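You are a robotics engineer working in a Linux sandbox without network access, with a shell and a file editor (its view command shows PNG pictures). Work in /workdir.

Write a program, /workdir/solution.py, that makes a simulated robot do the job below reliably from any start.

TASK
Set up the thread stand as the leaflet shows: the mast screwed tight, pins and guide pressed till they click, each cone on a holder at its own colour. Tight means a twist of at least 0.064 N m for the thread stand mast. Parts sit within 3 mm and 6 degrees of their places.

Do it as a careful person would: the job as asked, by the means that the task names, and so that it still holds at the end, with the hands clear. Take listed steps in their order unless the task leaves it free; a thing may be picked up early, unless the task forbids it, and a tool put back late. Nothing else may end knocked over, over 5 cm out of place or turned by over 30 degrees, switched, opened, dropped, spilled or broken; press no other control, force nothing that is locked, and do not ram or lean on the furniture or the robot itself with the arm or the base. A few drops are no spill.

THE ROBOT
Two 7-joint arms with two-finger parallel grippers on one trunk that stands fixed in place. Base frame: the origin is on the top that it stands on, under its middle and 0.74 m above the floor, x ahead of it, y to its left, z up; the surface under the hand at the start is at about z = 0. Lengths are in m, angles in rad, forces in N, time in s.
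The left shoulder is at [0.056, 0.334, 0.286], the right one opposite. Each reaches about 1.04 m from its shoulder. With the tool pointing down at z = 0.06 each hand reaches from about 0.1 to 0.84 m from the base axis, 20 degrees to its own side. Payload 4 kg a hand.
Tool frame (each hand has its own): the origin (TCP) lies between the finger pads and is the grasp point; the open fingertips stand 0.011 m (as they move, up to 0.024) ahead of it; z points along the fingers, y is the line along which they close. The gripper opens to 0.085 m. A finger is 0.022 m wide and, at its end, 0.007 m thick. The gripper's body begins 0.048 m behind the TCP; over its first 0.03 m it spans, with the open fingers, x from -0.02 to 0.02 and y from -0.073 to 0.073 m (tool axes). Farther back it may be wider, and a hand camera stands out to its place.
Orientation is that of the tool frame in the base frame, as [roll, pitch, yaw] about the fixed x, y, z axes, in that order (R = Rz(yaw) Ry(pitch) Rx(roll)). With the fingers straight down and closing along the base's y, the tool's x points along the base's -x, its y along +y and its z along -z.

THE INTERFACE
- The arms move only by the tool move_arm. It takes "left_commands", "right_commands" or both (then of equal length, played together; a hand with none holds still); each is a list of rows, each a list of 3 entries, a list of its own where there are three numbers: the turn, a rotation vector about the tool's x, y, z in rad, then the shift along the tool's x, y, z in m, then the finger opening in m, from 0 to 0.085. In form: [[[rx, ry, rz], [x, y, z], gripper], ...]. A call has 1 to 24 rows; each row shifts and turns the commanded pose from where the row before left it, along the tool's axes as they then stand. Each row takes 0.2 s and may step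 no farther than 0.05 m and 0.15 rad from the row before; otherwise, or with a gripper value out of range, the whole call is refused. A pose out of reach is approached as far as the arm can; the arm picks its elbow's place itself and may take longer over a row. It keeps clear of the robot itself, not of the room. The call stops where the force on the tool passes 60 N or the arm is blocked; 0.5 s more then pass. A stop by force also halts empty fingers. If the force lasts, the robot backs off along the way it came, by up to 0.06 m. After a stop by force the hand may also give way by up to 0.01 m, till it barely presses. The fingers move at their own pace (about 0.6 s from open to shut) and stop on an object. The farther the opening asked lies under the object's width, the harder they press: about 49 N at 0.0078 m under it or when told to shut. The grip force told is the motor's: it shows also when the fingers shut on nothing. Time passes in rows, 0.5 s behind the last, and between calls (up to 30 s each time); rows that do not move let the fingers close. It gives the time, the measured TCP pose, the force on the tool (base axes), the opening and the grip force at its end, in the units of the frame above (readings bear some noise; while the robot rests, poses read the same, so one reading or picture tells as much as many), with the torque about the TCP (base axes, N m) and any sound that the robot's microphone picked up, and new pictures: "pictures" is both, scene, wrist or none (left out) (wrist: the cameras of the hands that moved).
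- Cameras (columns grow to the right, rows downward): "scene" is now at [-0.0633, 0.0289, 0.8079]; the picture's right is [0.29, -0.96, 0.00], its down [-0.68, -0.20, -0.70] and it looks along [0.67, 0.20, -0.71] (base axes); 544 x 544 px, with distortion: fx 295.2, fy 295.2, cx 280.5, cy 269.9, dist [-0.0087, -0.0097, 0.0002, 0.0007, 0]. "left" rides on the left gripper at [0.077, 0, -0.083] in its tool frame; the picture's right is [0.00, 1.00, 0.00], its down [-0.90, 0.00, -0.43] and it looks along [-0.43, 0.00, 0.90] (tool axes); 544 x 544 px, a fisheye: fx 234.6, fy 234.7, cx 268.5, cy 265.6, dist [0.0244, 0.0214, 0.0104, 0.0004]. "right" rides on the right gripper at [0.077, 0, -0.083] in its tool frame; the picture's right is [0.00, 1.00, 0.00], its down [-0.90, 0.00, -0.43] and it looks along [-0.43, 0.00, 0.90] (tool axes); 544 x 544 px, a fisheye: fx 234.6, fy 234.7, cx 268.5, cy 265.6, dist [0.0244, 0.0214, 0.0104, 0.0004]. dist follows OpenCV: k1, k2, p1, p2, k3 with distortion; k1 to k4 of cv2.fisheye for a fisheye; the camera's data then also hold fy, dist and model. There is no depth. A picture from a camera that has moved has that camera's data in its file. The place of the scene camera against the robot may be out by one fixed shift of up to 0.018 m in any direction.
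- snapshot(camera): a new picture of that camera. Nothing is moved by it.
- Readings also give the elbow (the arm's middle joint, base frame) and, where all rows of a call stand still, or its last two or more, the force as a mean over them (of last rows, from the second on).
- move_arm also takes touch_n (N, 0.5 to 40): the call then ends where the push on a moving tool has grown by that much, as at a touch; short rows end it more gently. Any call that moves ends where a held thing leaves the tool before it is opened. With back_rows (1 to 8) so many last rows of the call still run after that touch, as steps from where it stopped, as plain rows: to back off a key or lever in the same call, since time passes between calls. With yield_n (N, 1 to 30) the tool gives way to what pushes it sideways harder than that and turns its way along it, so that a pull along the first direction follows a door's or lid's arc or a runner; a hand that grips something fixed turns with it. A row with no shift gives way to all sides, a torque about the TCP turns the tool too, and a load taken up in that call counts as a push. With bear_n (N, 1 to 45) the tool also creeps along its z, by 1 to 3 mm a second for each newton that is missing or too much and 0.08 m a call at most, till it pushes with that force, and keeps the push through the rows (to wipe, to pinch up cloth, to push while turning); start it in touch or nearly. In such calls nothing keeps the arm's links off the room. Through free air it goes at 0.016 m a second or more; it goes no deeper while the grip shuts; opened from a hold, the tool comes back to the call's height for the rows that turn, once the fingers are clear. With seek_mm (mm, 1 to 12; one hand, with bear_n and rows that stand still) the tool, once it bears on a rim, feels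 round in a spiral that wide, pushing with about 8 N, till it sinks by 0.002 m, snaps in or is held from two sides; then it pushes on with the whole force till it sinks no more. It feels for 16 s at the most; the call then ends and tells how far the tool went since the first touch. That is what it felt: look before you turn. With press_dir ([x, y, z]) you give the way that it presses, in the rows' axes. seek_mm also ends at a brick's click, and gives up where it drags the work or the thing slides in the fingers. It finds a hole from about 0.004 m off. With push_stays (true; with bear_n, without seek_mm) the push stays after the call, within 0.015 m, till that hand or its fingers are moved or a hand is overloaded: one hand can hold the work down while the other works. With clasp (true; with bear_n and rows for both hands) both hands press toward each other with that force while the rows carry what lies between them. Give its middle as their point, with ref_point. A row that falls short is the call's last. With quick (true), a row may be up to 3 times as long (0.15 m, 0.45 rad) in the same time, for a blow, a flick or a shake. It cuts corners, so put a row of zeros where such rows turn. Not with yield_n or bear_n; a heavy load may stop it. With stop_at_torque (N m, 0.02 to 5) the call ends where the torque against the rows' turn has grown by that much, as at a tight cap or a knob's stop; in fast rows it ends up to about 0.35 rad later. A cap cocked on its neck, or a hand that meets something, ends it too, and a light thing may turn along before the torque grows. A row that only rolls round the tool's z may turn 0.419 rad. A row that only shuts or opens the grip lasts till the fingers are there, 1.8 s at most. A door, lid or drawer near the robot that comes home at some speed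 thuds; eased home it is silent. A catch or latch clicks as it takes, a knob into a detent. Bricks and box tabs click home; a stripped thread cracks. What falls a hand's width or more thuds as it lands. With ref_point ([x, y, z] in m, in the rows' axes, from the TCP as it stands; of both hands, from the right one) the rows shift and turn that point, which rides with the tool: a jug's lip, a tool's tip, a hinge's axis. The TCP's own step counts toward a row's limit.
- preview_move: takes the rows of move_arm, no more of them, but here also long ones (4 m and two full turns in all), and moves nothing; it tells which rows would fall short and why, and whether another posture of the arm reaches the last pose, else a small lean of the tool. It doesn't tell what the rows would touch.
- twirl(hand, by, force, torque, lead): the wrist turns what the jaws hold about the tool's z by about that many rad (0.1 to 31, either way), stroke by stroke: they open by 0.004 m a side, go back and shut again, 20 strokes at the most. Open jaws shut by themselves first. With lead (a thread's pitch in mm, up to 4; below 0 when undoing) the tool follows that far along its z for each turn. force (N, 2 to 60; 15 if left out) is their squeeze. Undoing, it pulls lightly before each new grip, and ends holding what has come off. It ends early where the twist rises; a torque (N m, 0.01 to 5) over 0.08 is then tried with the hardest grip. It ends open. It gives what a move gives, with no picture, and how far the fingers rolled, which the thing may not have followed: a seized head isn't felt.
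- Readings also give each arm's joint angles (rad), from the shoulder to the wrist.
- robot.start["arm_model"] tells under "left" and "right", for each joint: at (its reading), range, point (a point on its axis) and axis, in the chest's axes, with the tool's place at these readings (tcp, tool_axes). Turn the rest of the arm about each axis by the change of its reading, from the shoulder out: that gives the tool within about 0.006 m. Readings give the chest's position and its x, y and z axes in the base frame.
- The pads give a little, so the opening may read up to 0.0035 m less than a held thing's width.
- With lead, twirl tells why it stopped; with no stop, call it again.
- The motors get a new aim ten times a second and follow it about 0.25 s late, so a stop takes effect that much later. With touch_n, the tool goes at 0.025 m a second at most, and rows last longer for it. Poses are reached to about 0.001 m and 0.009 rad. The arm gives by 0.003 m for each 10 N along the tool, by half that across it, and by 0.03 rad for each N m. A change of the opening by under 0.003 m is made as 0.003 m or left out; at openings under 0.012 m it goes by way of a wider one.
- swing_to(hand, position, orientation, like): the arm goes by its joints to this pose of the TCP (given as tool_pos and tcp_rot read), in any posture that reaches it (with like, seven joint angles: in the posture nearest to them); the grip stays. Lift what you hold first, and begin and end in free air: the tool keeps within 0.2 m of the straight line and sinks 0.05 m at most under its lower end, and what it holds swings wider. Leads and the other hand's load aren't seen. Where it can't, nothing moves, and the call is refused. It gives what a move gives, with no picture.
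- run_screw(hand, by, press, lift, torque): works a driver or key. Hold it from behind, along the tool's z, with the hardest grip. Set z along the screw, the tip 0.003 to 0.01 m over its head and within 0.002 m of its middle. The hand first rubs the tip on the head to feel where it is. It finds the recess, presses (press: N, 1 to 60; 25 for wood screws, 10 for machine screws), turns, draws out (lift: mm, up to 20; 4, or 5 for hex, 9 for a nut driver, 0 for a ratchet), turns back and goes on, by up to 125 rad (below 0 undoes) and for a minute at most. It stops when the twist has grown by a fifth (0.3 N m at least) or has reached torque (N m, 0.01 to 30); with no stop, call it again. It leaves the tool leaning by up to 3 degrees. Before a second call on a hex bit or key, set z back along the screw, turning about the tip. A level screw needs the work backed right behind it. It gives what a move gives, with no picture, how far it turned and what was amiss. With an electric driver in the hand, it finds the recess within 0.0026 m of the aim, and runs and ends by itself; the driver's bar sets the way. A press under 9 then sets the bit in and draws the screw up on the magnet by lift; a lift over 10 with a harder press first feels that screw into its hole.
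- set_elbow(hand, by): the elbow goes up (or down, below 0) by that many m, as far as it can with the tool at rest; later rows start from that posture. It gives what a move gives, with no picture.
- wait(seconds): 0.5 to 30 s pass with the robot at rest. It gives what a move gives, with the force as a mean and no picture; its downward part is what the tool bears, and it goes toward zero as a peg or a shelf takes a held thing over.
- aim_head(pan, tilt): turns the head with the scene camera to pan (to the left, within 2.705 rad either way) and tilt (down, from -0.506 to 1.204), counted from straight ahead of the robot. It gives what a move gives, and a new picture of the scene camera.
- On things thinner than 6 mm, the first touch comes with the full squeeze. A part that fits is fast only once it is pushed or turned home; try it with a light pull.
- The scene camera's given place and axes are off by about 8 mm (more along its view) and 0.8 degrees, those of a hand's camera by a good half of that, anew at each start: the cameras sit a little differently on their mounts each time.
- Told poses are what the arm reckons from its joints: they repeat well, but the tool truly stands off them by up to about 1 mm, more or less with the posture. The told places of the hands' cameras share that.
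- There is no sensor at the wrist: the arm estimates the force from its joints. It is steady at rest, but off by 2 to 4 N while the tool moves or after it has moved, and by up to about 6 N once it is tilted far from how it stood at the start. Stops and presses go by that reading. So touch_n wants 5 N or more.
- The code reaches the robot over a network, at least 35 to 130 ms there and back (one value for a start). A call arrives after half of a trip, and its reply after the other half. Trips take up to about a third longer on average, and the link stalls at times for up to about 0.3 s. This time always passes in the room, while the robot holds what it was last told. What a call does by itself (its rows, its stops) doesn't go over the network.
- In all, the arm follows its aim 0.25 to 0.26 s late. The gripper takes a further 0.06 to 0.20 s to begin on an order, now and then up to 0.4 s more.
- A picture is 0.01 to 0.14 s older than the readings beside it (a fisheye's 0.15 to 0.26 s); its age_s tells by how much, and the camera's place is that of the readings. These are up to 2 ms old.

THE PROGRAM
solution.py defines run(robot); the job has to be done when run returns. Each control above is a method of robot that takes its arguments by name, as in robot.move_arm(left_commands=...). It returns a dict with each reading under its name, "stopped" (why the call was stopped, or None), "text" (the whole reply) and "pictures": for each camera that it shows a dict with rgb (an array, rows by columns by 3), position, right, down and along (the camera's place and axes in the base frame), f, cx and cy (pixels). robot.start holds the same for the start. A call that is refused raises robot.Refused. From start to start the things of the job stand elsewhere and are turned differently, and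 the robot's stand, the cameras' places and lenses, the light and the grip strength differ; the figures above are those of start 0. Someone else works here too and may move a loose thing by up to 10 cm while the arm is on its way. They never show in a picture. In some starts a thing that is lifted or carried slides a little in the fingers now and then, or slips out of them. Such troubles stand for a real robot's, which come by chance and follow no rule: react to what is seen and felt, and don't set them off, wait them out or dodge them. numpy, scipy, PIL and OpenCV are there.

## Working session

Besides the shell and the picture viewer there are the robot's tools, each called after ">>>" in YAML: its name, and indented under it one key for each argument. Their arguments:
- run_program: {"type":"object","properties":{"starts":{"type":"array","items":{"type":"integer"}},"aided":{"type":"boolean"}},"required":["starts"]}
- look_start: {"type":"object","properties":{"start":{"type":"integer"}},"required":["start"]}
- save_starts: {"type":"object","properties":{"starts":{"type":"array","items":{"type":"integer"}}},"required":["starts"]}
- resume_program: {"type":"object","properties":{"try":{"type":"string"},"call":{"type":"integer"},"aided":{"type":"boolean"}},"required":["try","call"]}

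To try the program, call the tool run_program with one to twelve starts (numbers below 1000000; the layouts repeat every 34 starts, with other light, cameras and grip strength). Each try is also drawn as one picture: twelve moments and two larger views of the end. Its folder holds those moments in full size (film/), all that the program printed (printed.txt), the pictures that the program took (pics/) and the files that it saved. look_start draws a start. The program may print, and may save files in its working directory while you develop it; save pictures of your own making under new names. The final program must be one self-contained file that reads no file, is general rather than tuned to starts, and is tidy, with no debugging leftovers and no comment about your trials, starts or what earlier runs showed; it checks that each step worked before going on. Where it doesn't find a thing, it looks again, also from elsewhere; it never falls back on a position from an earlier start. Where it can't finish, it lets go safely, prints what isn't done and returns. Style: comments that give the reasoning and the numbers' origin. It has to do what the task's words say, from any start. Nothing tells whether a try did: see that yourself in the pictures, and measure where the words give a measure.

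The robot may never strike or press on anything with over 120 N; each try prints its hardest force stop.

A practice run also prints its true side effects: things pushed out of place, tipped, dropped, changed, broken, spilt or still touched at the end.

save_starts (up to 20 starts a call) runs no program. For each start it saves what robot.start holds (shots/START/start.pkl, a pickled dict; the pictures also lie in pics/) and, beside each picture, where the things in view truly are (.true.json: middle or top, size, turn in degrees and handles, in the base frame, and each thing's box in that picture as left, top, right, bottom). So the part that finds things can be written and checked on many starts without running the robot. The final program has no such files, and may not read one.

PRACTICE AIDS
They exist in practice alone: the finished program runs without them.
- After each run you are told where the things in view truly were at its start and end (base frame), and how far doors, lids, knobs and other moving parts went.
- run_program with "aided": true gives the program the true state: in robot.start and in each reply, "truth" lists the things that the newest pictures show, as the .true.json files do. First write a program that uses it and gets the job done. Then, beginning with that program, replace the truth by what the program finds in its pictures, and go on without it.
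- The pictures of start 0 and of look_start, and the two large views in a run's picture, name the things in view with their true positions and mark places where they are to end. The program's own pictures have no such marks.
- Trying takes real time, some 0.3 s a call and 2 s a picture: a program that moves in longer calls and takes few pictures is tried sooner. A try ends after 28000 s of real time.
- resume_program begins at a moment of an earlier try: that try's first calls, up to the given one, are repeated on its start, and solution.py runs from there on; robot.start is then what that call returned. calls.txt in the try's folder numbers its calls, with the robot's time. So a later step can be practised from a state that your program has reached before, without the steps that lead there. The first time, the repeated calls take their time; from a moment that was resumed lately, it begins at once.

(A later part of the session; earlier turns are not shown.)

```bash
cd /workdir/dev; cat src/10_base.py src/20_parts.py
```

```text
import heapq
import itertools
from contextlib import suppress
from dataclasses import dataclass, replace
from functools import cache, cached_property, partial

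import cv2
import numpy as np
from scipy.spatial.transform import Rotation

# ----------------------------------------------------------------------------------------------
# Small geometry
# ----------------------------------------------------------------------------------------------
UP = np.array([0.0, 0.0, 1.0])
rad = np.radians


def length(v):
    return np.linalg.norm(v, axis=-1)


def unit(v):
    v = np.asarray(v, float)
    return v / np.maximum(length(v), 1e-12)[..., None]


def turn(vector):
    return Rotation.from_rotvec(vector).as_matrix()


def turn_vector(matrix):
    return Rotation.from_matrix(matrix).as_rotvec()


def about(axis, angle):
    return turn(np.multiply.outer(angle, axis))


def heading(angle):
    return np.stack([np.cos(angle), np.sin(angle), np.zeros_like(angle)], -1)


def angle_between(a, b):
    return np.arccos(np.clip((unit(a) * unit(b)).sum(-1), -1, 1))


def across(axis):
    """Two unit vectors at right angles to axis and to each other."""
    a = unit(np.cross([0, 1, 0] if abs(axis[1]) < 0.8 else [1, 0, 0], axis))
    return a, np.cross(axis, a)


def circle(axis, count):
    """Unit vectors evenly round axis."""
    a, b = across(axis)
    t = np.arange(count) * 2 * np.pi / count
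    return np.outer(np.cos(t), a) + np.outer(np.sin(t), b)


def shortest_turn(a, b):
    """The least rotation that takes direction a to direction b."""
    return turn(unit(np.cross(a, b)) * angle_between(a, b))


def at_height(point, z):
    return np.array([point[0], point[1], z])


@dataclass(frozen=True)
class Pose:
    """A tool pose, or a batch of them: the place p and the axes R (in columns)."""
    p: np.ndarray
    R: np.ndarray

    def __getitem__(self, i):
        return Pose(self.p[i], self.R[i])

    def __len__(self):
        return len(self.p)

    def __bool__(self):
        return True

    def shifted(self, by):
        return Pose(self.p + by, self.R)

    def local(self, points):
        return (points - self.p[..., None, :]) @ self.R

    def world(self, points):
        return points @ np.swapaxes(self.R, -1, -2) + self.p[..., None, :]


def batch(poses):
    return Pose(np.array([q.p for q in poses]), np.array([q.R for q in poses]))


def pointing_down(place, azimuth):
    """Fingers straight down, the hand's camera looking toward azimuth."""
    return Pose(np.asarray(place, float), about(UP, azimuth) @ np.diag([-1.0, 1.0, -1.0]))


class Trouble(Exception):
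    """A step did not work out. Its caller looks again and has another go."""


# ----------------------------------------------------------------------------------------------
# The kit. Every part is a body of revolution. Sizes were measured in close pictures and by touch.
# ----------------------------------------------------------------------------------------------
COLOURS = ("blue", "red", "yellow")   # the order of the rings, anticlockwise round the foot
BOARD_TOP, FOOT_TOP = 0.009, 0.021
BOARD_HALF = np.array([0.300, 0.165])
FOOT_RADIUS, RING_CIRCLE = 0.088, 0.052


class Kind:
    """A shape. Its outline runs from below round the outside to the top, as (radius, height) in mm
    with the look of the stretch that ends there. key is the look, height and radius of the patch by which
    it is spotted; lying is the tilt at which it lies on its side; wire is a thin ring round it."""

    def __init__(self, name, outline, key=None, lying=None, wire=None):
        self.name, self.outline, self.key, self.lying, self.wire = name, outline, key, lying, wire
        self.corners = np.array([c[:2] for c in outline]) / 1000
        self.looks = np.array([c[2] for c in outline[1:]])
        self.along = np.diff(self.corners, axis=0)
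        self.normal = unit(self.along[:, ::-1] * [1, -1])
        self.offset = (self.normal * self.corners[:-1]).sum(1)
        self.radius, self.height = self.corners.max(0)
        rings = [c + s * d for c, d in zip(self.corners, self.along)
                 for s in np.linspace(0, 1, int(length(d) / 0.007) + 2)[:-1]]
        rings += [(wire[0] + out, wire[1]) for out in (-0.028, -0.014, 0, 0.008)] if wire else []
        self.surface = np.concatenate([h * UP + r * circle(UP, int(r / 0.001) + 3) for r, h in rings])

    @cached_property
    def on_its_side(self):
        """How it looks when it lies: steel then mirrors the ceiling, over most of its width."""
        steel = np.r_[self.looks == "steel", False] | np.r_[False, self.looks == "steel"]
        return Kind(self.name, [(r * (0.8 if narrow else 1), h, *("shine" if x == "steel" else x for x in look))
                                for (r, h, *look), narrow in zip(self.outline, steel)])

    def resting_height(self, tilt):
        """How high its middle is over what it rests on."""
        return ((self.corners - [0, self.height / 2]) @ [np.sin(tilt), -np.cos(tilt)]).max()


MAST = Kind("mast", [(0, 0), (11.7, 0, "steel"), (11.7, 16.5, "steel"), (4.8, 16.5, "shine"), (4.8, 121, "steel"),
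                     (10.7, 121, "black"), (10.7, 150.7, "black"), (5, 150.7, "dark"), (2.8, 150.7, "shine"),
                     (2.8, 159.5, "steel"), (0, 160, "shine")], key=("black", 0.136, 0.011), lying=90)
PIN = Kind("pin", [(0, 0), (3.5, 0, "shine"), (4, 1.2, "steel"), (4, 83.8, "steel"), (3.5, 84.6, "steel"),
                   (0, 85, "shine")], key=("shine", 0.0425, 0.004), lying=90)
COLLAR = Kind("collar", [(10.6, 0), (11, 16.3, "wood"), (5, 16.3, "wood"), (5, 0, "wood")])
COLLARED = Kind("pin in its collar", [(10.6, 0), (11, 16.3, "wood"), (4, 16.3, "wood"), (4, 85, "steel"), (0, 85, "top")],
                key=("wood", 0.012, 0.011))
HOLDER = Kind("holder", [(4.2, 0), (23, 0, "white"), (24, 2.5, "white"), (24, 3.5, "white"), (11.8, 3.5, "white"),
                         (11.8, 15, "white"), (7.6, 36.3, "white"), (4.1, 36.3, "top"), (4.2, 0, "hole")],
              key=("white", 0.010, 0.020), lying=116)
GUIDE = Kind("guide", [(0, 0), (8.7, 0, "black"), (8.7, 18, "black"), (0, 18, "dark")], key=("black", 0.003, 0.009),
             wire=(0.0516, 0.003))
CONES = {c: Kind(c + " cone", [(14, 0), (22.3, 0, "grey"), (22.3, 4, "grey"), (23.8, 5, c), (18, 66, c),
                               (16.8, 68.5, c), (13, 69, c), (12.2, 78, "grey"), (4.85, 78, "grey"), (14, 0, "black")],
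                 key=(c, 0.035, 0.022), lying=95) for c in COLOURS}
BOSSES = {c: Kind(c + " boss", [(30.65, 0), (25.2, 0, c), (11.7, 0, "grey"), (11.9, 10.4, c), (4.2, 10.4, c),
                                (4.2, 0, "black"), (0, 0, "black")]) for c in COLOURS}


@dataclass(frozen=True)
class Handling:
    seat: float    # height of the part's lower end when it is home
    entry: float   # height of the top of what it goes on or into
    caught: float  # once its lower end is below this, it is on or in
    width: float   # what the gripper reads when it holds the part
    grip: tuple    # where along the part the pads begin if it stands, and if it lies; and where they end
    put_down: tuple  # the tilts, in degrees, at which it may be let go on the board, the best first


# Let go at 45 degrees, a pin topples a known way, and a holder rocks upright on its wide flange.
HANDLING = {MAST: Handling(0.025, 0.037, 0.0335, 0.0218, (0.123, 0.112, 0.150), (0, 90)),
            PIN: Handling(0.0203, 0.0314, 0.028, 0.0082, (0.055, 0.050, 0.085), (90, 45)),
            HOLDER: Handling(0.031, 0.1055, 0.0995, 0.0226, (0.007, 0.006, 0.020), (0, 20, 45, 116)),
            GUIDE: Handling(0.1755, 0.185, 0.181, 0.0179, (0.0065, 0.0065, 0.018), (0,)),
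            **{k: Handling(0.035, 0.1055, 0.0995, 0.0382, (0.045, 0.026, 0.066), (0, 18, 95)) for k in CONES.values()}}


@dataclass(frozen=True, eq=False)
class Part:
    """A part somewhere: the middle of its lower end, and its axis."""
    kind: Kind
    base: np.ndarray
    axis: np.ndarray

    def at(self, height):
        return self.base + np.multiply.outer(height, self.axis)

    @property
    def middle(self):
        return self.at(self.kind.height / 2)

    @property
    def tilt(self):
        return angle_between(self.axis, UP)

    @property
    def lies(self):
        return self.tilt > rad(55)

    @cached_property
    def shape(self):
        return self.kind.on_its_side if self.lies else self.kind

    def moved(self, shift, rotation=np.eye(3), pivot=0.0):
        return Part(self.kind, pivot + rotation @ (self.base - pivot) + shift, rotation @ self.axis)

    def held_in(self, tool):
        return Part(self.kind, tool.R.T @ (self.base - tool.p), tool.R.T @ self.axis)

    def carried_by(self, tool):
        return self.moved(tool.p, tool.R)

    def hits(self, origin, rays):
        """For each ray, how far it goes till it meets the part (or infinity), and what look it meets."""
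        k, o = self.shape, origin - self.base
        oz, dz = o @ self.axis, (rays @ self.axis)[:, None]
        oo, od, dd = o @ o - oz ** 2, (rays @ o)[:, None] - oz * dz, 1 - dz ** 2
        # Each stretch of the outline lies on the cone a * radius + b * height = offset.
        (a, b), rest = k.normal.T, k.offset - k.normal[:, 1] * oz
        square, half, fixed = a * a * dd - (b * dz) ** 2, a * a * od + rest * b * dz, a * a * oo - rest ** 2
        root = np.sqrt(np.maximum(half ** 2 - square * fixed, 0))
        t = (np.multiply.outer([-1, 1], root) - half) / np.where(np.abs(square) < 1e-12, 1e-12, square)
        r = np.sqrt(np.maximum(oo + 2 * od * t + dd * t * t, 0)) - k.corners[:-1, 0]
        h = oz + dz * t - k.corners[:-1, 1]
        share = (r * k.along[:, 0] + h * k.along[:, 1]) / (k.along ** 2).sum(1)
        t = np.where((t > 0) & (share >= 0) & (share <= 1) & (np.abs(a * r + b * h) < 1e-6), t, np.inf).min(0)
        return t.min(1), k.looks[t.argmin(1)]

    def lines(self, origin, step):
        """Points, step apart, on all that may show as an edge from origin, and the lines' directions."""
        k, points, directions = self.shape, [], []
        for r, h in k.corners[k.corners[:, 0] > 0]:
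            out = circle(self.axis, int(np.clip(2 * np.pi * r / step, 10, 80)))
            points.append(self.at(h) + r * out)
            directions.append(np.cross(self.axis, out))
        oz = (origin - self.base) @ self.axis
        toward = origin - self.at(oz)
        for (r, h), (dr, dh), (a, b), offset in zip(k.corners, k.along, k.normal, k.offset):
            if abs(offset - b * oz) < abs(a) * length(toward):   # else this stretch has no silhouette
                grazing = np.arccos((offset - b * oz) / (a * length(toward)))
                count = min(40, int(np.hypot(dr, dh) / step))
                s = (np.arange(count) + 0.5) / max(count, 1)
                for out in about(self.axis, np.array([-grazing, grazing])) @ unit(toward):
                    points.append(self.at(h + s * dh) + np.outer(r + s * dr, out))
                    directions.append(np.tile(unit(dr * out + dh * self.axis), (count, 1)))
        return np.concatenate(points), np.concatenate(directions)

    @cached_property
    def surface(self):
        return self.base + self.kind.surface @ [*across(self.axis), self.axis]


def posed(kind, middle, tilt, toward):
    """A part with its middle there, and its top tilted toward that side."""
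    axis = UP * np.cos(tilt) + unit(at_height(toward, 0)) * np.sin(tilt)
    return Part(kind, middle - axis * kind.height / 2, axis)


@dataclass(frozen=True)
class Foot:
    """The middle of the foot's top, and the direction from there to the blue ring."""
    centre: np.ndarray
    yaw: float

    def ring(self, colour):
        return self.centre + RING_CIRCLE * heading(self.yaw + COLOURS.index(colour) * 2 * np.pi / 3)

    @property
    def bosses(self):
        return [Part(BOSSES[c], self.ring(c), UP) for c in COLOURS]

    @classmethod
    def of(cls, bosses):
        centre = np.mean([b.base for b in bosses], 0)
        out = bosses[0].base - centre
        return cls(centre, np.arctan2(out[1], out[0]))
```

```bash
cd /workdir/dev; cat src/25_see.py
```

```text
# ----------------------------------------------------------------------------------------------
# Pictures
# ----------------------------------------------------------------------------------------------
PLATE_GREY = 78.0   # each camera's colours are scaled so that the foot's plate reads this grey


def ramp(x, zero, one):
    return np.clip((x - zero) / (one - zero), 0, 1)


def likeness(look, rgb):
    """0 to 1: how much these colours are like that look. Steel mirrors its surroundings and has none."""
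    r, g, b = np.moveaxis(rgb + 4, -1, 0)
    warm, sunny = (r - g) / (r + g), (g - b) / (g + b)
    darkest, brightest = np.minimum(np.minimum(r, g), b), np.maximum(np.maximum(r, g), b)
    match look:
        case "red":
            return ramp(warm - np.maximum(sunny, 0), 0.05, 0.18)
        case "yellow":
            return ramp(sunny - np.maximum(warm, 0), 0.09, 0.22)
        case "blue":
            return ramp((b - r) / (b + r), 0.07, 0.20) * ramp(-sunny, 0.02, 0.10)
        case "wood":
            return ramp(warm, 0.04, 0.12) * ramp(sunny, 0.06, 0.14)
        case "green":
            return ramp(-warm, 0.02, 0.045) * ramp(sunny, 0.0, 0.02) * ramp(brightest, 170, 150)
        case "white":
            return ramp(darkest, 110, 160) * ramp(darkest / brightest, 0.68, 0.82)
        case "shine":
            return ramp(darkest, 90, 190) * ramp(darkest / brightest, 0.60, 0.80)
        case "black":
            return ramp(brightest, 85, 50)
        case "dark":
            return ramp(brightest, 125, 100) * ramp(darkest / brightest, 0.88, 0.93)
    return np.zeros_like(r)


LOOKS_KNOWN = COLOURS + ("wood", "white", "shine", "black", "dark")


class Eye:
    """What is learnt about one camera: how it sits (shift, then turn, in its own axes) and its tint."""

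    def __init__(self):
        self.mount, self.gain = np.zeros(6), np.ones(3)


class View:
    def __init__(self, picture, eye, tool=None, opening=None):
        self.eye, self.tool, self.opening = eye, tool, opening
        self.rgb = cv2.GaussianBlur(np.asarray(picture["rgb"], np.float32), (0, 0), 0.6)
        axes = Rotation.from_matrix(np.column_stack([picture[k] for k in ("right", "down", "along")]))
        self.told = Pose(np.asarray(picture["position"], float), axes.as_matrix())
        self.focal = np.array([picture["f"], picture.get("fy", picture["f"])])
        self.centre = np.array([picture["cx"], picture["cy"]])
        self.bend, self.fisheye = picture.get("dist", np.zeros(5)), picture.get("model") == "fisheye"

    @property
    def camera(self):
        return Pose(self.told.p + self.told.R @ self.eye.mount[:3], self.told.R @ turn(self.eye.mount[3:]))

    def pixels(self, points):
        camera = self.camera
        q = (points - camera.p) @ camera.R
        out = np.hypot(q[..., 0], q[..., 1]) + 1e-12
        angle = np.arctan2(out, q[..., 2])
        t, terms = (angle, self.bend[:4]) if self.fisheye else (np.tan(np.minimum(angle, 1.1)), self.bend[:2])
        t = t * np.polyval([*terms[::-1], 1], t * t)
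        return q[..., :2] * (t / out)[..., None] * self.focal + self.centre

    def colours(self, points):
        """The colours at an array of rows by columns of points."""
        return cv2.remap(self.rgb, self.pixels(points).astype(np.float32), None, cv2.INTER_LINEAR) * self.eye.gain

    def sees(self, points):
        """Which points are in the picture and not behind the hand."""
        uv = self.pixels(points)
        seen = ((uv > 3) & (uv < np.array(self.rgb.shape[1::-1]) - 4)).all(-1)
        if self.fisheye:
            seen &= length(uv - self.centre) < 262   # the lens fills a circle of about 275 px
        if self.tool is not None:
            origin = (self.camera.p - self.tool.p) @ self.tool.R
            low = seen & (uv[..., 1] > self.centre[1] - 20)   # the hand shows in the lower half only
            way = np.ascontiguousarray(((points[low] - self.camera.p) @ self.tool.R + 1e-12).T)
            a, b = np.moveaxis((hand_boxes(self.opening)[:7] - origin)[..., None] / way, 1, 0)
            enter, leave = np.minimum(a, b).max(1), np.maximum(a, b).min(1)
            seen[low] = ~((enter < leave) & (enter < 1) & (leave > 0)).any(0)
        return seen


# ----------------------------------------------------------------------------------------------
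# Fitting shapes to the edges in pictures
# ----------------------------------------------------------------------------------------------
@dataclass
class Edges:
    """Points on the expected edges; the way across each; and where along that way it was found."""
    points: np.ndarray
    ways: np.ndarray
    pixel: np.ndarray    # a pixel's size at the point
    miss: np.ndarray     # in pixels
    trust: np.ndarray    # 0 to 1
    plain: np.ndarray    # the edge should show against any background
    right: np.ndarray    # it was found, and with the colours that it should have

    def weights(self, reach):
        return self.trust / (1 + (self.miss / (0.25 * reach + 0.1)) ** 2) / self.pixel ** 2


def first_hits(parts, origin, points):
    rays = unit(points - origin)
    far, look = np.full(len(rays), np.inf), np.full(len(rays), "", "U6")
    for part in parts:
        to = part.middle - origin
        near = np.flatnonzero(length(np.cross(rays, to)) < np.hypot(part.kind.radius, part.kind.height / 2))
        t, met = part.hits(origin, rays[near])
        first = t < far[near]
        far[near[first]], look[near[first]] = t[first], met[first]
    return far, look


def find_edges(view, parts, others, reach):
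    """Work out which edges of the parts the view should show, and seek each within reach pixels."""
    origin, focal = view.camera.p, view.focal[0]
    lines = [part.lines(origin, 2.5 * length(part.middle - origin) / focal) for part in parts]
    solid = sum(len(p) for p, _ in lines)
    for part in parts:
        if part.kind.wire:
            out = circle(part.axis, 90)
            lines.append((part.at(part.kind.wire[1]) + part.kind.wire[0] * out, np.cross(part.axis, out)))
    points, directions = (np.concatenate(x) for x in zip(*lines))
    wire = np.arange(len(points)) >= solid
    far, ways = length(points - origin), unit(np.cross(directions, points - origin))
    pixel = np.maximum(far / focal, 0.0005)   # the outlines are no truer than that
    pixel[wire] = np.maximum(pixel, 0.0007 + 0.6 * pixel)[wire]   # two steps must lead off the 2.6 mm wire
    step = ways * pixel[:, None]
    # A line is an edge if nothing is in front of it and the looks on its two sides differ.
    shown = first_hits([*parts, *others], origin, points)[0] > far - 0.001
    shown[shown] = view.sees(points[shown] - 2 * step[shown]) & view.sees(points[shown] + 2 * step[shown])
    look_a, look_b = np.full((2, len(points)), "", "U6")
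    look_a[shown], look_b[shown] = (first_hits([*parts, *others], origin, (points + s * step)[shown])[1]
                                    for s in (-0.4, 0.4))
    shown &= wire | (look_a != look_b)
    points, ways, pixel, step, wire, look_a, look_b = (
        x[shown] for x in (points, ways, pixel, step, wire, look_a, look_b))

    def borders(*looks):
        return np.isin(look_a, looks) | np.isin(look_b, looks)

    # Steel takes on the colour of what it adjoins, and a top face differs from its sides only in shade.
    plain = wire | borders("shine") | borders(*LOOKS_KNOWN) & ~borders("steel", "top")
    if not len(points):
        return Edges(points, ways, pixel, pixel, pixel, plain, plain)

    s = np.arange(-reach - 2.5, reach + 2.6, 0.5)
    rgb = view.colours(points[:, None] + s[:, None] * step[:, None])
    s, before, after = s[4:-4], rgb[:, :-8], rgb[:, 8:]   # the colours 2 px to each side
    strength = length(rgb[:, 6:-2] - rgb[:, 2:-6])
    strength[wire] = np.maximum(rgb[:, 3:-5] + rgb[:, 5:-3] - before - after, 0)[wire].mean(-1)
    fitting = np.where((wire | ~plain)[:, None], 1.0, 0 * strength)
    for look in set(LOOKS_KNOWN) & {*look_a, *look_b}:
        side = ((look_a == look) * 1.0 - (look_b == look)) * ~wire
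        like = likeness(look, rgb[side != 0])
        fitting[side != 0] = np.maximum(fitting[side != 0], side[side != 0, None] * (like[:, :-8] - like[:, 8:]))
    peak = (strength[:, 1:-1] >= strength[:, :-2]) & (strength[:, 1:-1] > strength[:, 2:])
    # Hues hold in any light. White, black and shine fade in the hand's shadow, so they count for less.
    fitting = ramp(fitting, 0.1, 0.5)
    least = np.where(borders(*COLOURS, "wood") & plain, 0, 0.4)[:, None]
    trust = peak * (ramp(strength, 6, 24) * np.maximum(fitting * np.where(plain, 1, 0.6)[:, None], least))[:, 1:-1]
    best = (trust * strength[:, 1:-1] ** 0.3 / (1 + (s[1:-1] / (reach + 1)) ** 2)).argmax(1)
    rows = np.arange(len(best))
    low, top, high = (strength[rows, best + i] for i in range(3))
    miss = s[best + 1] + 0.25 * np.clip((high - low) / np.maximum(2 * top - low - high, 1e-6), -1, 1)
    trust = trust[rows, best]
    return Edges(points, ways, pixel, miss, trust, plain, plain & (np.minimum(trust, fitting[rows, best + 1]) > 0.3))


@dataclass
class Fit:
    parts: list
    share: float        # of the plain edges, how many were found where they should be
    count: int          # how many plain edges were in view
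    support: float      # of all edges, how many showed at all where they should be

    @property
    def part(self):
        return self.parts[0]


def fit(parts, views, shift, tip, others=(), reaches=(6, 4, 2.5, 1.5, 1.5), axes=np.eye(3), pivot=None):
    """Move the parts as one body onto their edges. shift and tip tell how far they may well be off,
    along and about the axes."""
    pivot = np.mean([p.middle for p in parts], 0) if pivot is None else pivot
    frame = np.kron(np.eye(2), axes)
    stiffness = frame @ np.diag(np.r_[shift * np.ones(3), tip * np.ones(3)] ** -2.0) @ frame.T
    gone = np.zeros(6)
    for reach in reaches:
        found = [find_edges(view, parts, others, reach) for view in views]
        slopes = np.concatenate([np.c_[e.ways, np.cross(e.points - pivot, e.ways)] for e in found])
        miss, pixel, trust, plain, right = (np.concatenate([getattr(e, k) for e in found])
                                            for k in ("miss", "pixel", "trust", "plain", "right"))
        change = np.zeros(6)
        noise = 0.04 * max(trust.sum(), 10)   # errors are mostly shared: 0.2 px, however many the points
        for _ in range(4):
            left = miss - slopes @ change / pixel
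            weighted = slopes.T * trust / (1 + (left / (0.25 * reach + 0.1)) ** 2) / pixel ** 2 / noise
            change = np.linalg.solve(weighted @ slopes + stiffness, weighted @ (miss * pixel) - stiffness @ gone)
        parts = [p.moved(change[:3], turn(change[3:]), pivot) for p in parts]
        pivot, gone = pivot + change[:3], gone + change
    near = np.abs(left) < 0.9
    return Fit(parts, (near & right).sum() / max(plain.sum(), 1), plain.sum(), (near & (trust > 0.15)).sum() / max(len(near), 1))


FIXED = 1e-5


def fit_foot(foot, views, others=(), reaches=(6, 4, 2.5, 1.5), off=0.01):
    found = fit(foot.bosses, views, (off, off, FIXED), (FIXED, FIXED, 0.2), others, reaches)
    return Foot.of(found.parts), found


def calibrate(feet, views):
    """Find how a hand's camera sits, from its views of the foot (feet: a guess for each view).
    Returns the foot and the share of its edges that agree."""
    eye = views[0].eye
    # First each view by itself, so that the edges are told apart while the mount is still unknown.
    each = [fit(f.bosses, [v], 0.02, 0.1, reaches=(10, 8, 6, 4, 2.5, 1.5)).parts for f, v in zip(feet, views)]
    found = [find_edges(v, parts, (), 1.5) for v, parts in zip(views, each)]
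    foot = Foot.of(each[0])
    foot = replace(foot, centre=at_height(foot.centre, FOOT_TOP))
    # The mount is said to be off by about 5 mm and half a degree, and more along the view.
    stiffness = np.diag(np.array([1, 1, 1, 0.006, 0.006, 0.010, 0.015, 0.015, 0.015]) ** -2.0)
    for round_ in range(8):
        normal, pull, good = stiffness.copy(), -stiffness @ np.r_[0, 0, 0, eye.mount], []
        for i, view in enumerate(views):
            camera = view.camera
            if round_ == 0:
                e, alone = found[i], Foot.of(each[i])
                tipped = shortest_turn(each[i][0].axis, UP)
                meant = foot.centre + (e.points - alone.centre) @ (about(UP, foot.yaw - alone.yaw) @ tipped).T
                miss, weights = e.miss * e.pixel + ((e.points - meant) * e.ways).sum(1), e.weights(1.5)
            else:
                reach = max(1.5, 5 - round_)
                e = find_edges(view, foot.bosses, (), reach)
                miss, weights = e.miss * e.pixel, e.weights(reach)
            slopes = np.c_[e.ways[:, :2], np.cross(e.points - foot.centre, e.ways)[:, 2],
                           -e.ways @ camera.R, -np.cross(e.points - camera.p, e.ways) @ camera.R]
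            normal += slopes.T * weights @ slopes
            pull += slopes.T * weights @ miss
            good.append(np.mean((np.abs(e.miss) < 1.5) & (e.trust > 0.3)) if len(miss) else 0)
        change = np.linalg.solve(normal, pull)
        foot = Foot(foot.centre + [*change[:2], 0], foot.yaw + change[2])
        eye.mount = eye.mount + change[3:]
    return foot, min(good)


def balance(foot, views):
    """Set the camera's gain by the bare plate between the rings."""
    spots = np.array([foot.centre + r * heading(foot.yaw + rad(a + 120 * k))
                      for k in range(3) for a in (52, 60, 68) for r in (0.05, 0.06, 0.07)])
    grey = np.concatenate([v.colours(spots[None])[0, v.sees(spots)] for v in views])
    views[0].eye.gain = views[0].eye.gain * PLATE_GREY / np.median(grey, 0)


# ----------------------------------------------------------------------------------------------
# Searching
# ----------------------------------------------------------------------------------------------
def grid(centre, half, cell, z):
    s = np.arange(-round(half / cell), round(half / cell) + 1) * cell
    x, y = np.meshgrid(centre[0] + s, centre[1] + s)
    return np.stack([x, y, np.full_like(x, z)], -1)


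def thin_lines(rgb):
    """0 to 1: how clearly each cell of a grid lies on a thin white line."""
    return ramp(cv2.morphologyEx(np.float32(rgb.min(-1)), cv2.MORPH_TOPHAT, np.ones((5, 5))), 8, 30)


def overhead(views, points, measure):
    """A measure of the colours at points, as a mean over the views that see them; and where any view does."""
    seen = np.array([v.sees(points) for v in views])
    like = np.array([measure(v.colours(points)) for v in views])
    return ((like * seen).sum(0) / np.maximum(seen.sum(0), 1)).astype(np.float32), seen.any(0)


def spot_foot(view, near, half):
    """Where three rings of the right colours and size lie round a dull plate: (score, foot)."""
    cell = 0.003
    points = grid(near, half, cell, FOOT_TOP)
    rgb = view.colours(points) + 10
    r, g, b = np.moveaxis(rgb / rgb.sum(-1, keepdims=True), -1, 0) * view.sees(points)
    tints = {"blue": b - (r + g) / 2, "red": r - g - np.abs(g - b) / 2, "yellow": g - b - np.abs(r - g) / 2}
    # A ring is more tinted than the plate just inside and just outside it.
    radius = length(grid((0, 0), 0.042, cell, 0))
    on, inside, outside = (np.float32((radius > a) & (radius < b))
                           for a, b in ((0.024, 0.032), (0.016, 0.022), (0.034, 0.040)))
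    ringness = {}
    for colour, tint in tints.items():
        a, b, c = (cv2.filter2D(np.float32(tint), -1, k / k.sum()) for k in (on, inside, outside))
        ringness[colour] = cv2.dilate(np.maximum(2 * a - b - c, 0) * ramp(a - c, 0, 0.01), np.ones((3, 3)))
    best = (0, None)
    for yaw in rad(np.arange(0, 360, 5.0)):
        shifts = [np.round(Foot(0, yaw).ring(c)[1::-1] / cell).astype(int) for c in COLOURS]
        score = np.prod([np.roll(ringness[c], -s, (0, 1)) for c, s in zip(COLOURS, shifts)], 0)
        if score.max() ** (1 / 3) > best[0]:
            best = (score.max() ** (1 / 3), Foot(points.reshape(-1, 3)[score.argmax()], yaw))
    return best


@dataclass(frozen=True)
class Board:
    """The board's middle, and its axes: along it, and across it toward the leaflet."""
    centre: np.ndarray
    along: np.ndarray
    toward_leaflet: np.ndarray

    def local(self, points):
        return (points - self.centre) @ np.column_stack([self.along, self.toward_leaflet])

    def outside(self, points):
        """How far the points are beyond the board's edge (below 0 on the board)."""
        return (np.abs(self.local(points)) - BOARD_HALF).max(-1)


def spot_board(views, near):
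    """The green rectangle, and what share of it was seen green."""
    cell = 0.005
    points = grid(near, 0.55, cell, BOARD_TOP)
    green, seen = overhead(views, points, partial(likeness, "green"))
    votes = np.float32((cv2.blur(green, (3, 3)) - 0.3) * seen)
    size = np.round(2 * (BOARD_HALF - 0.008) / cell).astype(int)   # less its wooden frame
    middle, best = (len(votes) - 1) / 2, (-np.inf, None)
    for degrees in range(180):
        into = cv2.getRotationMatrix2D((middle, middle), degrees, 1)
        score = cv2.blur(cv2.warpAffine(votes, into, votes.shape), size.tolist(), borderType=cv2.BORDER_CONSTANT)
        _, top, _, at = cv2.minMaxLoc(score)
        if top > best[0]:
            centre = points[0, 0] + cell * np.r_[cv2.invertAffineTransform(into) @ [*at, 1], 0]
            best = (top, Board(centre, heading(rad(degrees)), heading(rad(degrees + 90))))
    return best[1], best[0] + 0.3


def peaks(score, apart):
    """The cells that score best within so many cells, and not too badly."""
    return (score == cv2.dilate(score, np.ones((2 * int(apart) + 1,) * 2))) & (score > 0.12)


def patches(kind, views, near, half, z):
    """Where there is a patch of the kind's look and size, or its wire ring: (clearness, point) for each."""
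    look, _, radius = kind.key
    cell = 0.002 if kind.wire else 0.004
    points = grid(near, half, cell, z)
    if kind.wire:
        thin, seen = overhead(views, points, thin_lines)
        ring = np.float32(np.abs(length(grid((0, 0), kind.wire[0] + cell, cell, 0)) - kind.wire[0]) < cell)
        score = cv2.filter2D(thin, -1, ring / ring.sum()) - cv2.blur(thin, ring.shape)
    else:
        like, seen = overhead(views, points, partial(likeness, look))
        score = cv2.GaussianBlur(like, (0, 0), 0.5 * radius / cell) - cv2.GaussianBlur(like, (0, 0), 1.6 * radius / cell)
    found = peaks(score, radius / cell) & seen
    return list(zip(score[found], points[found]))


def bars(views, near, half, z):
    """Where there is a bright bar like a lying pin: (clearness, part) for each."""
    cell = 0.002
    points = grid(near, half, cell, z)
    bright, _ = overhead(views, points, lambda rgb: thin_lines(rgb) * np.sqrt(likeness("shine", rgb)))
    axes, spots, scores = heading(rad(np.arange(0, 180, 5.0))), grid((0, 0), 0.056, cell, 0), []
    for axis in axes:
        along, beside = np.abs(spots @ axis), np.abs(spots @ np.cross(UP, axis))
        bar = np.float32((along < PIN.height / 2) & (beside < 0.003))
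        around = np.float32((along < 0.054) & (beside < 0.010) & ((along > 0.046) | (beside > 0.006)))
        beyond = around * (beside < 0.003)   # a longer line is no pin
        scores.append(cv2.filter2D(bright, -1, bar / bar.sum() - around / around.sum() - 0.3 * beyond / beyond.sum()))
    score, which = np.max(scores, 0), np.argmax(scores, 0)
    found = peaks(score, 10) & (score > 0.25)
    return [(s, Part(PIN, point - axis * PIN.height / 2, axis))
            for s, point, axis in zip(score[found], points[found], axes[which[found]])]


def stances(kind, point, tilts, views):
    """The ways in which a part may rest with its key patch about at point, the likeliest first."""
    look, height, radius = kind.key
    axes = []
    for tilt in rad(tilts):
        count = 1 + int(16 * np.sin(tilt))
        axes += list(about(heading(np.arange(count) * 2 * np.pi / count), tilt) @ UP)
    if kind.wire:
        return [Part(kind, point - height * axis, axis) for axis in axes]
    shifts, scored = grid((0, 0), 0.016, 0.004, 0).reshape(-1, 3), []
    screen = grid((0, 0), 2.5 * radius, radius / 3.5, 0).reshape(-1, 3)
    for axis in axes:
        part = Part(kind, point - height * axis, axis)
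        agreement = -length(shifts)
        for view in views:   # count where the key look shows as it should, less where it doesn't
            origin = view.camera.p
            points = point + screen @ shortest_turn(UP, origin - point).T
            points = shifts[:, None] + points[first_hits([part], origin, points)[1] == look]
            if points.size:
                agreement = agreement + (2 * likeness(look, view.colours(points)) - 1) @ view.sees(points[len(shifts) // 2])
        scored.append((agreement.max(), part.moved(shifts[agreement.argmax()])))
    return [part for _, part in sorted(scored, key=lambda s: (s[1].tilt > 0, -s[0]))]


def refit(part, views, others=(), reaches=(6, 4, 2.5, 1.5, 1.5), off=0.006):
    """Fit a part that rests somewhere. If it comes out standing or lying on a level, that pins it down."""
    kind = part.kind
    if kind is COLLARED:
        return fit([Part(kind, at_height(part.base, BOARD_TOP), UP)], views, (off, off, FIXED), FIXED, others, reaches)
    free = fit([part], views, off, 0.2, others, reaches, pivot=part.at(kind.key[1]))
    part = free.part
    tilt = rad(kind.lying) if kind.lying and part.lies else 0.0
    level = min((0.0, BOARD_TOP, FOOT_TOP), key=lambda z: abs(z + kind.resting_height(tilt) - part.middle[2]))
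    middle = at_height(part.middle, level + kind.resting_height(tilt))
    if abs(part.tilt - tilt) < rad(7) and length(middle - part.middle) < 0.005:
        resting = fit([posed(kind, middle, tilt, part.axis)], views, (off, off, FIXED), (FIXED, FIXED, 0.1), others, (4, 2.5, 1.5))
        if resting.support > free.support - 0.06:
            return resting
    return free


def stands(pin, views, others):
    """Whether an upright pin is there. It has no colour to go by, only its two sides and its top."""
    seeing = sorted((v for v in views if v.sees(pin.middle[None])[0]), key=lambda v: length(v.camera.p - pin.middle))
    found = [fit([pin], [view], (0.002, 0.002, FIXED), FIXED, others, (3, 1.5)).support for view in seeing[:4]]
    return np.mean(found or 0) > 0.58   # 0.2 to 0.5 over an empty collar, else 0.65 or more


def believed(found):
    return found.count >= 30 and found.share >= 0.65


def search(kind, views, near, half, known, wanted, allowed, level=BOARD_TOP / 2):
    """Parts of that kind within half of near, other than the known ones, that rest about on that level:
    upright, tipped over an edge, or lying."""
    if kind is PIN:
        spots = [((0, -score), part.middle, part) for score, part in bars(views, near, half, level + PIN.radius)]
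    else:
        poses = [((0,) if kind is COLLARED else (0, 17), kind.key[1])]
        poses += [((kind.lying,), 0.9 * kind.key[2])] if kind.lying else []
        poses += [((35, 60), kind.key[1] / 2 + kind.key[2] / 2)] if level > BOARD_TOP else []   # propped on something
        spots = [((rank if score > 0.2 else rank + 0.5, -score), point, tilts) for rank, (tilts, height) in enumerate(poses)
                 for score, point in patches(kind, views, near, half, level + height)]
    found = []
    for _, point, hint in sorted((s for s in spots if allowed(s[1])), key=lambda s: s[0])[:12 + 6 * wanted]:
        parts = [*known, *found]
        if len(found) == wanted or any(length(p.surface - point).min() < 0.6 * kind.key[2] for p in parts):
            continue
        seeing = sorted((v for v in views if v.sees(point[None])[0]), key=lambda v: length(v.camera.p - point))
        seeing = [v for v in seeing if v.eye is seeing[0].eye][:3]   # the two arms disagree by up to 3 mm
        best = None
        for guess in [hint] if kind is PIN else stances(kind, point, hint, seeing)[:4]:
            rough = fit([guess], seeing, (0.01, 0.01, 0.004), (0.08, 0.08, 0.3), parts, (10, 7, 5))
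            tried = refit(rough.part, seeing, parts)
            best = tried if best is None or tried.share > best.share else best
            if tried.share > 0.75 or best.share < 0.2:
                break
        if believed(best) and all(length(p.middle - best.part.middle) > 0.015 for p in parts if p.kind is kind):
            found.append(best.part)
    return found


def track(load, view):
    """A held part as the view shows it. It may have slid down in the fingers, or swung about the pads."""
    pads, squeeze = view.tool.p + 0.008 * view.tool.R[:, 2], view.tool.R[:, 1]
    slides = unit(UP - squeeze * squeeze[2])
    options = dict(axes=np.column_stack([np.cross(squeeze, slides), squeeze, slides]), pivot=pads)

    def tried(slide, swing, reaches):
        guess = load.moved(-slide * slides, about(squeeze, swing), pads)
        found = fit([guess], [view], (0.0008, 0.0006, 0.002), (0.008, 0.04 if swing else 0.008, 0.008),
                    reaches=reaches, **options)
        return found.support - 0.05 * (slide != 0) - 0.12 * (swing != 0), found   # the simplest story wins a tie

    score, best = tried(0, 0, (4, 2.5, 1.5))
    if score < 0.75:
        guesses = list(itertools.product(np.arange(-1, 8) * 0.0035, np.arange(-5, 6) * 0.075))
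        guesses.sort(key=lambda guess: -tried(*guess, (3,))[0])
        score, best = max([(score, best), *(tried(*guess, (4, 2.5, 1.5)) for guess in guesses[:8])], key=lambda s: s[0])
    return best
```

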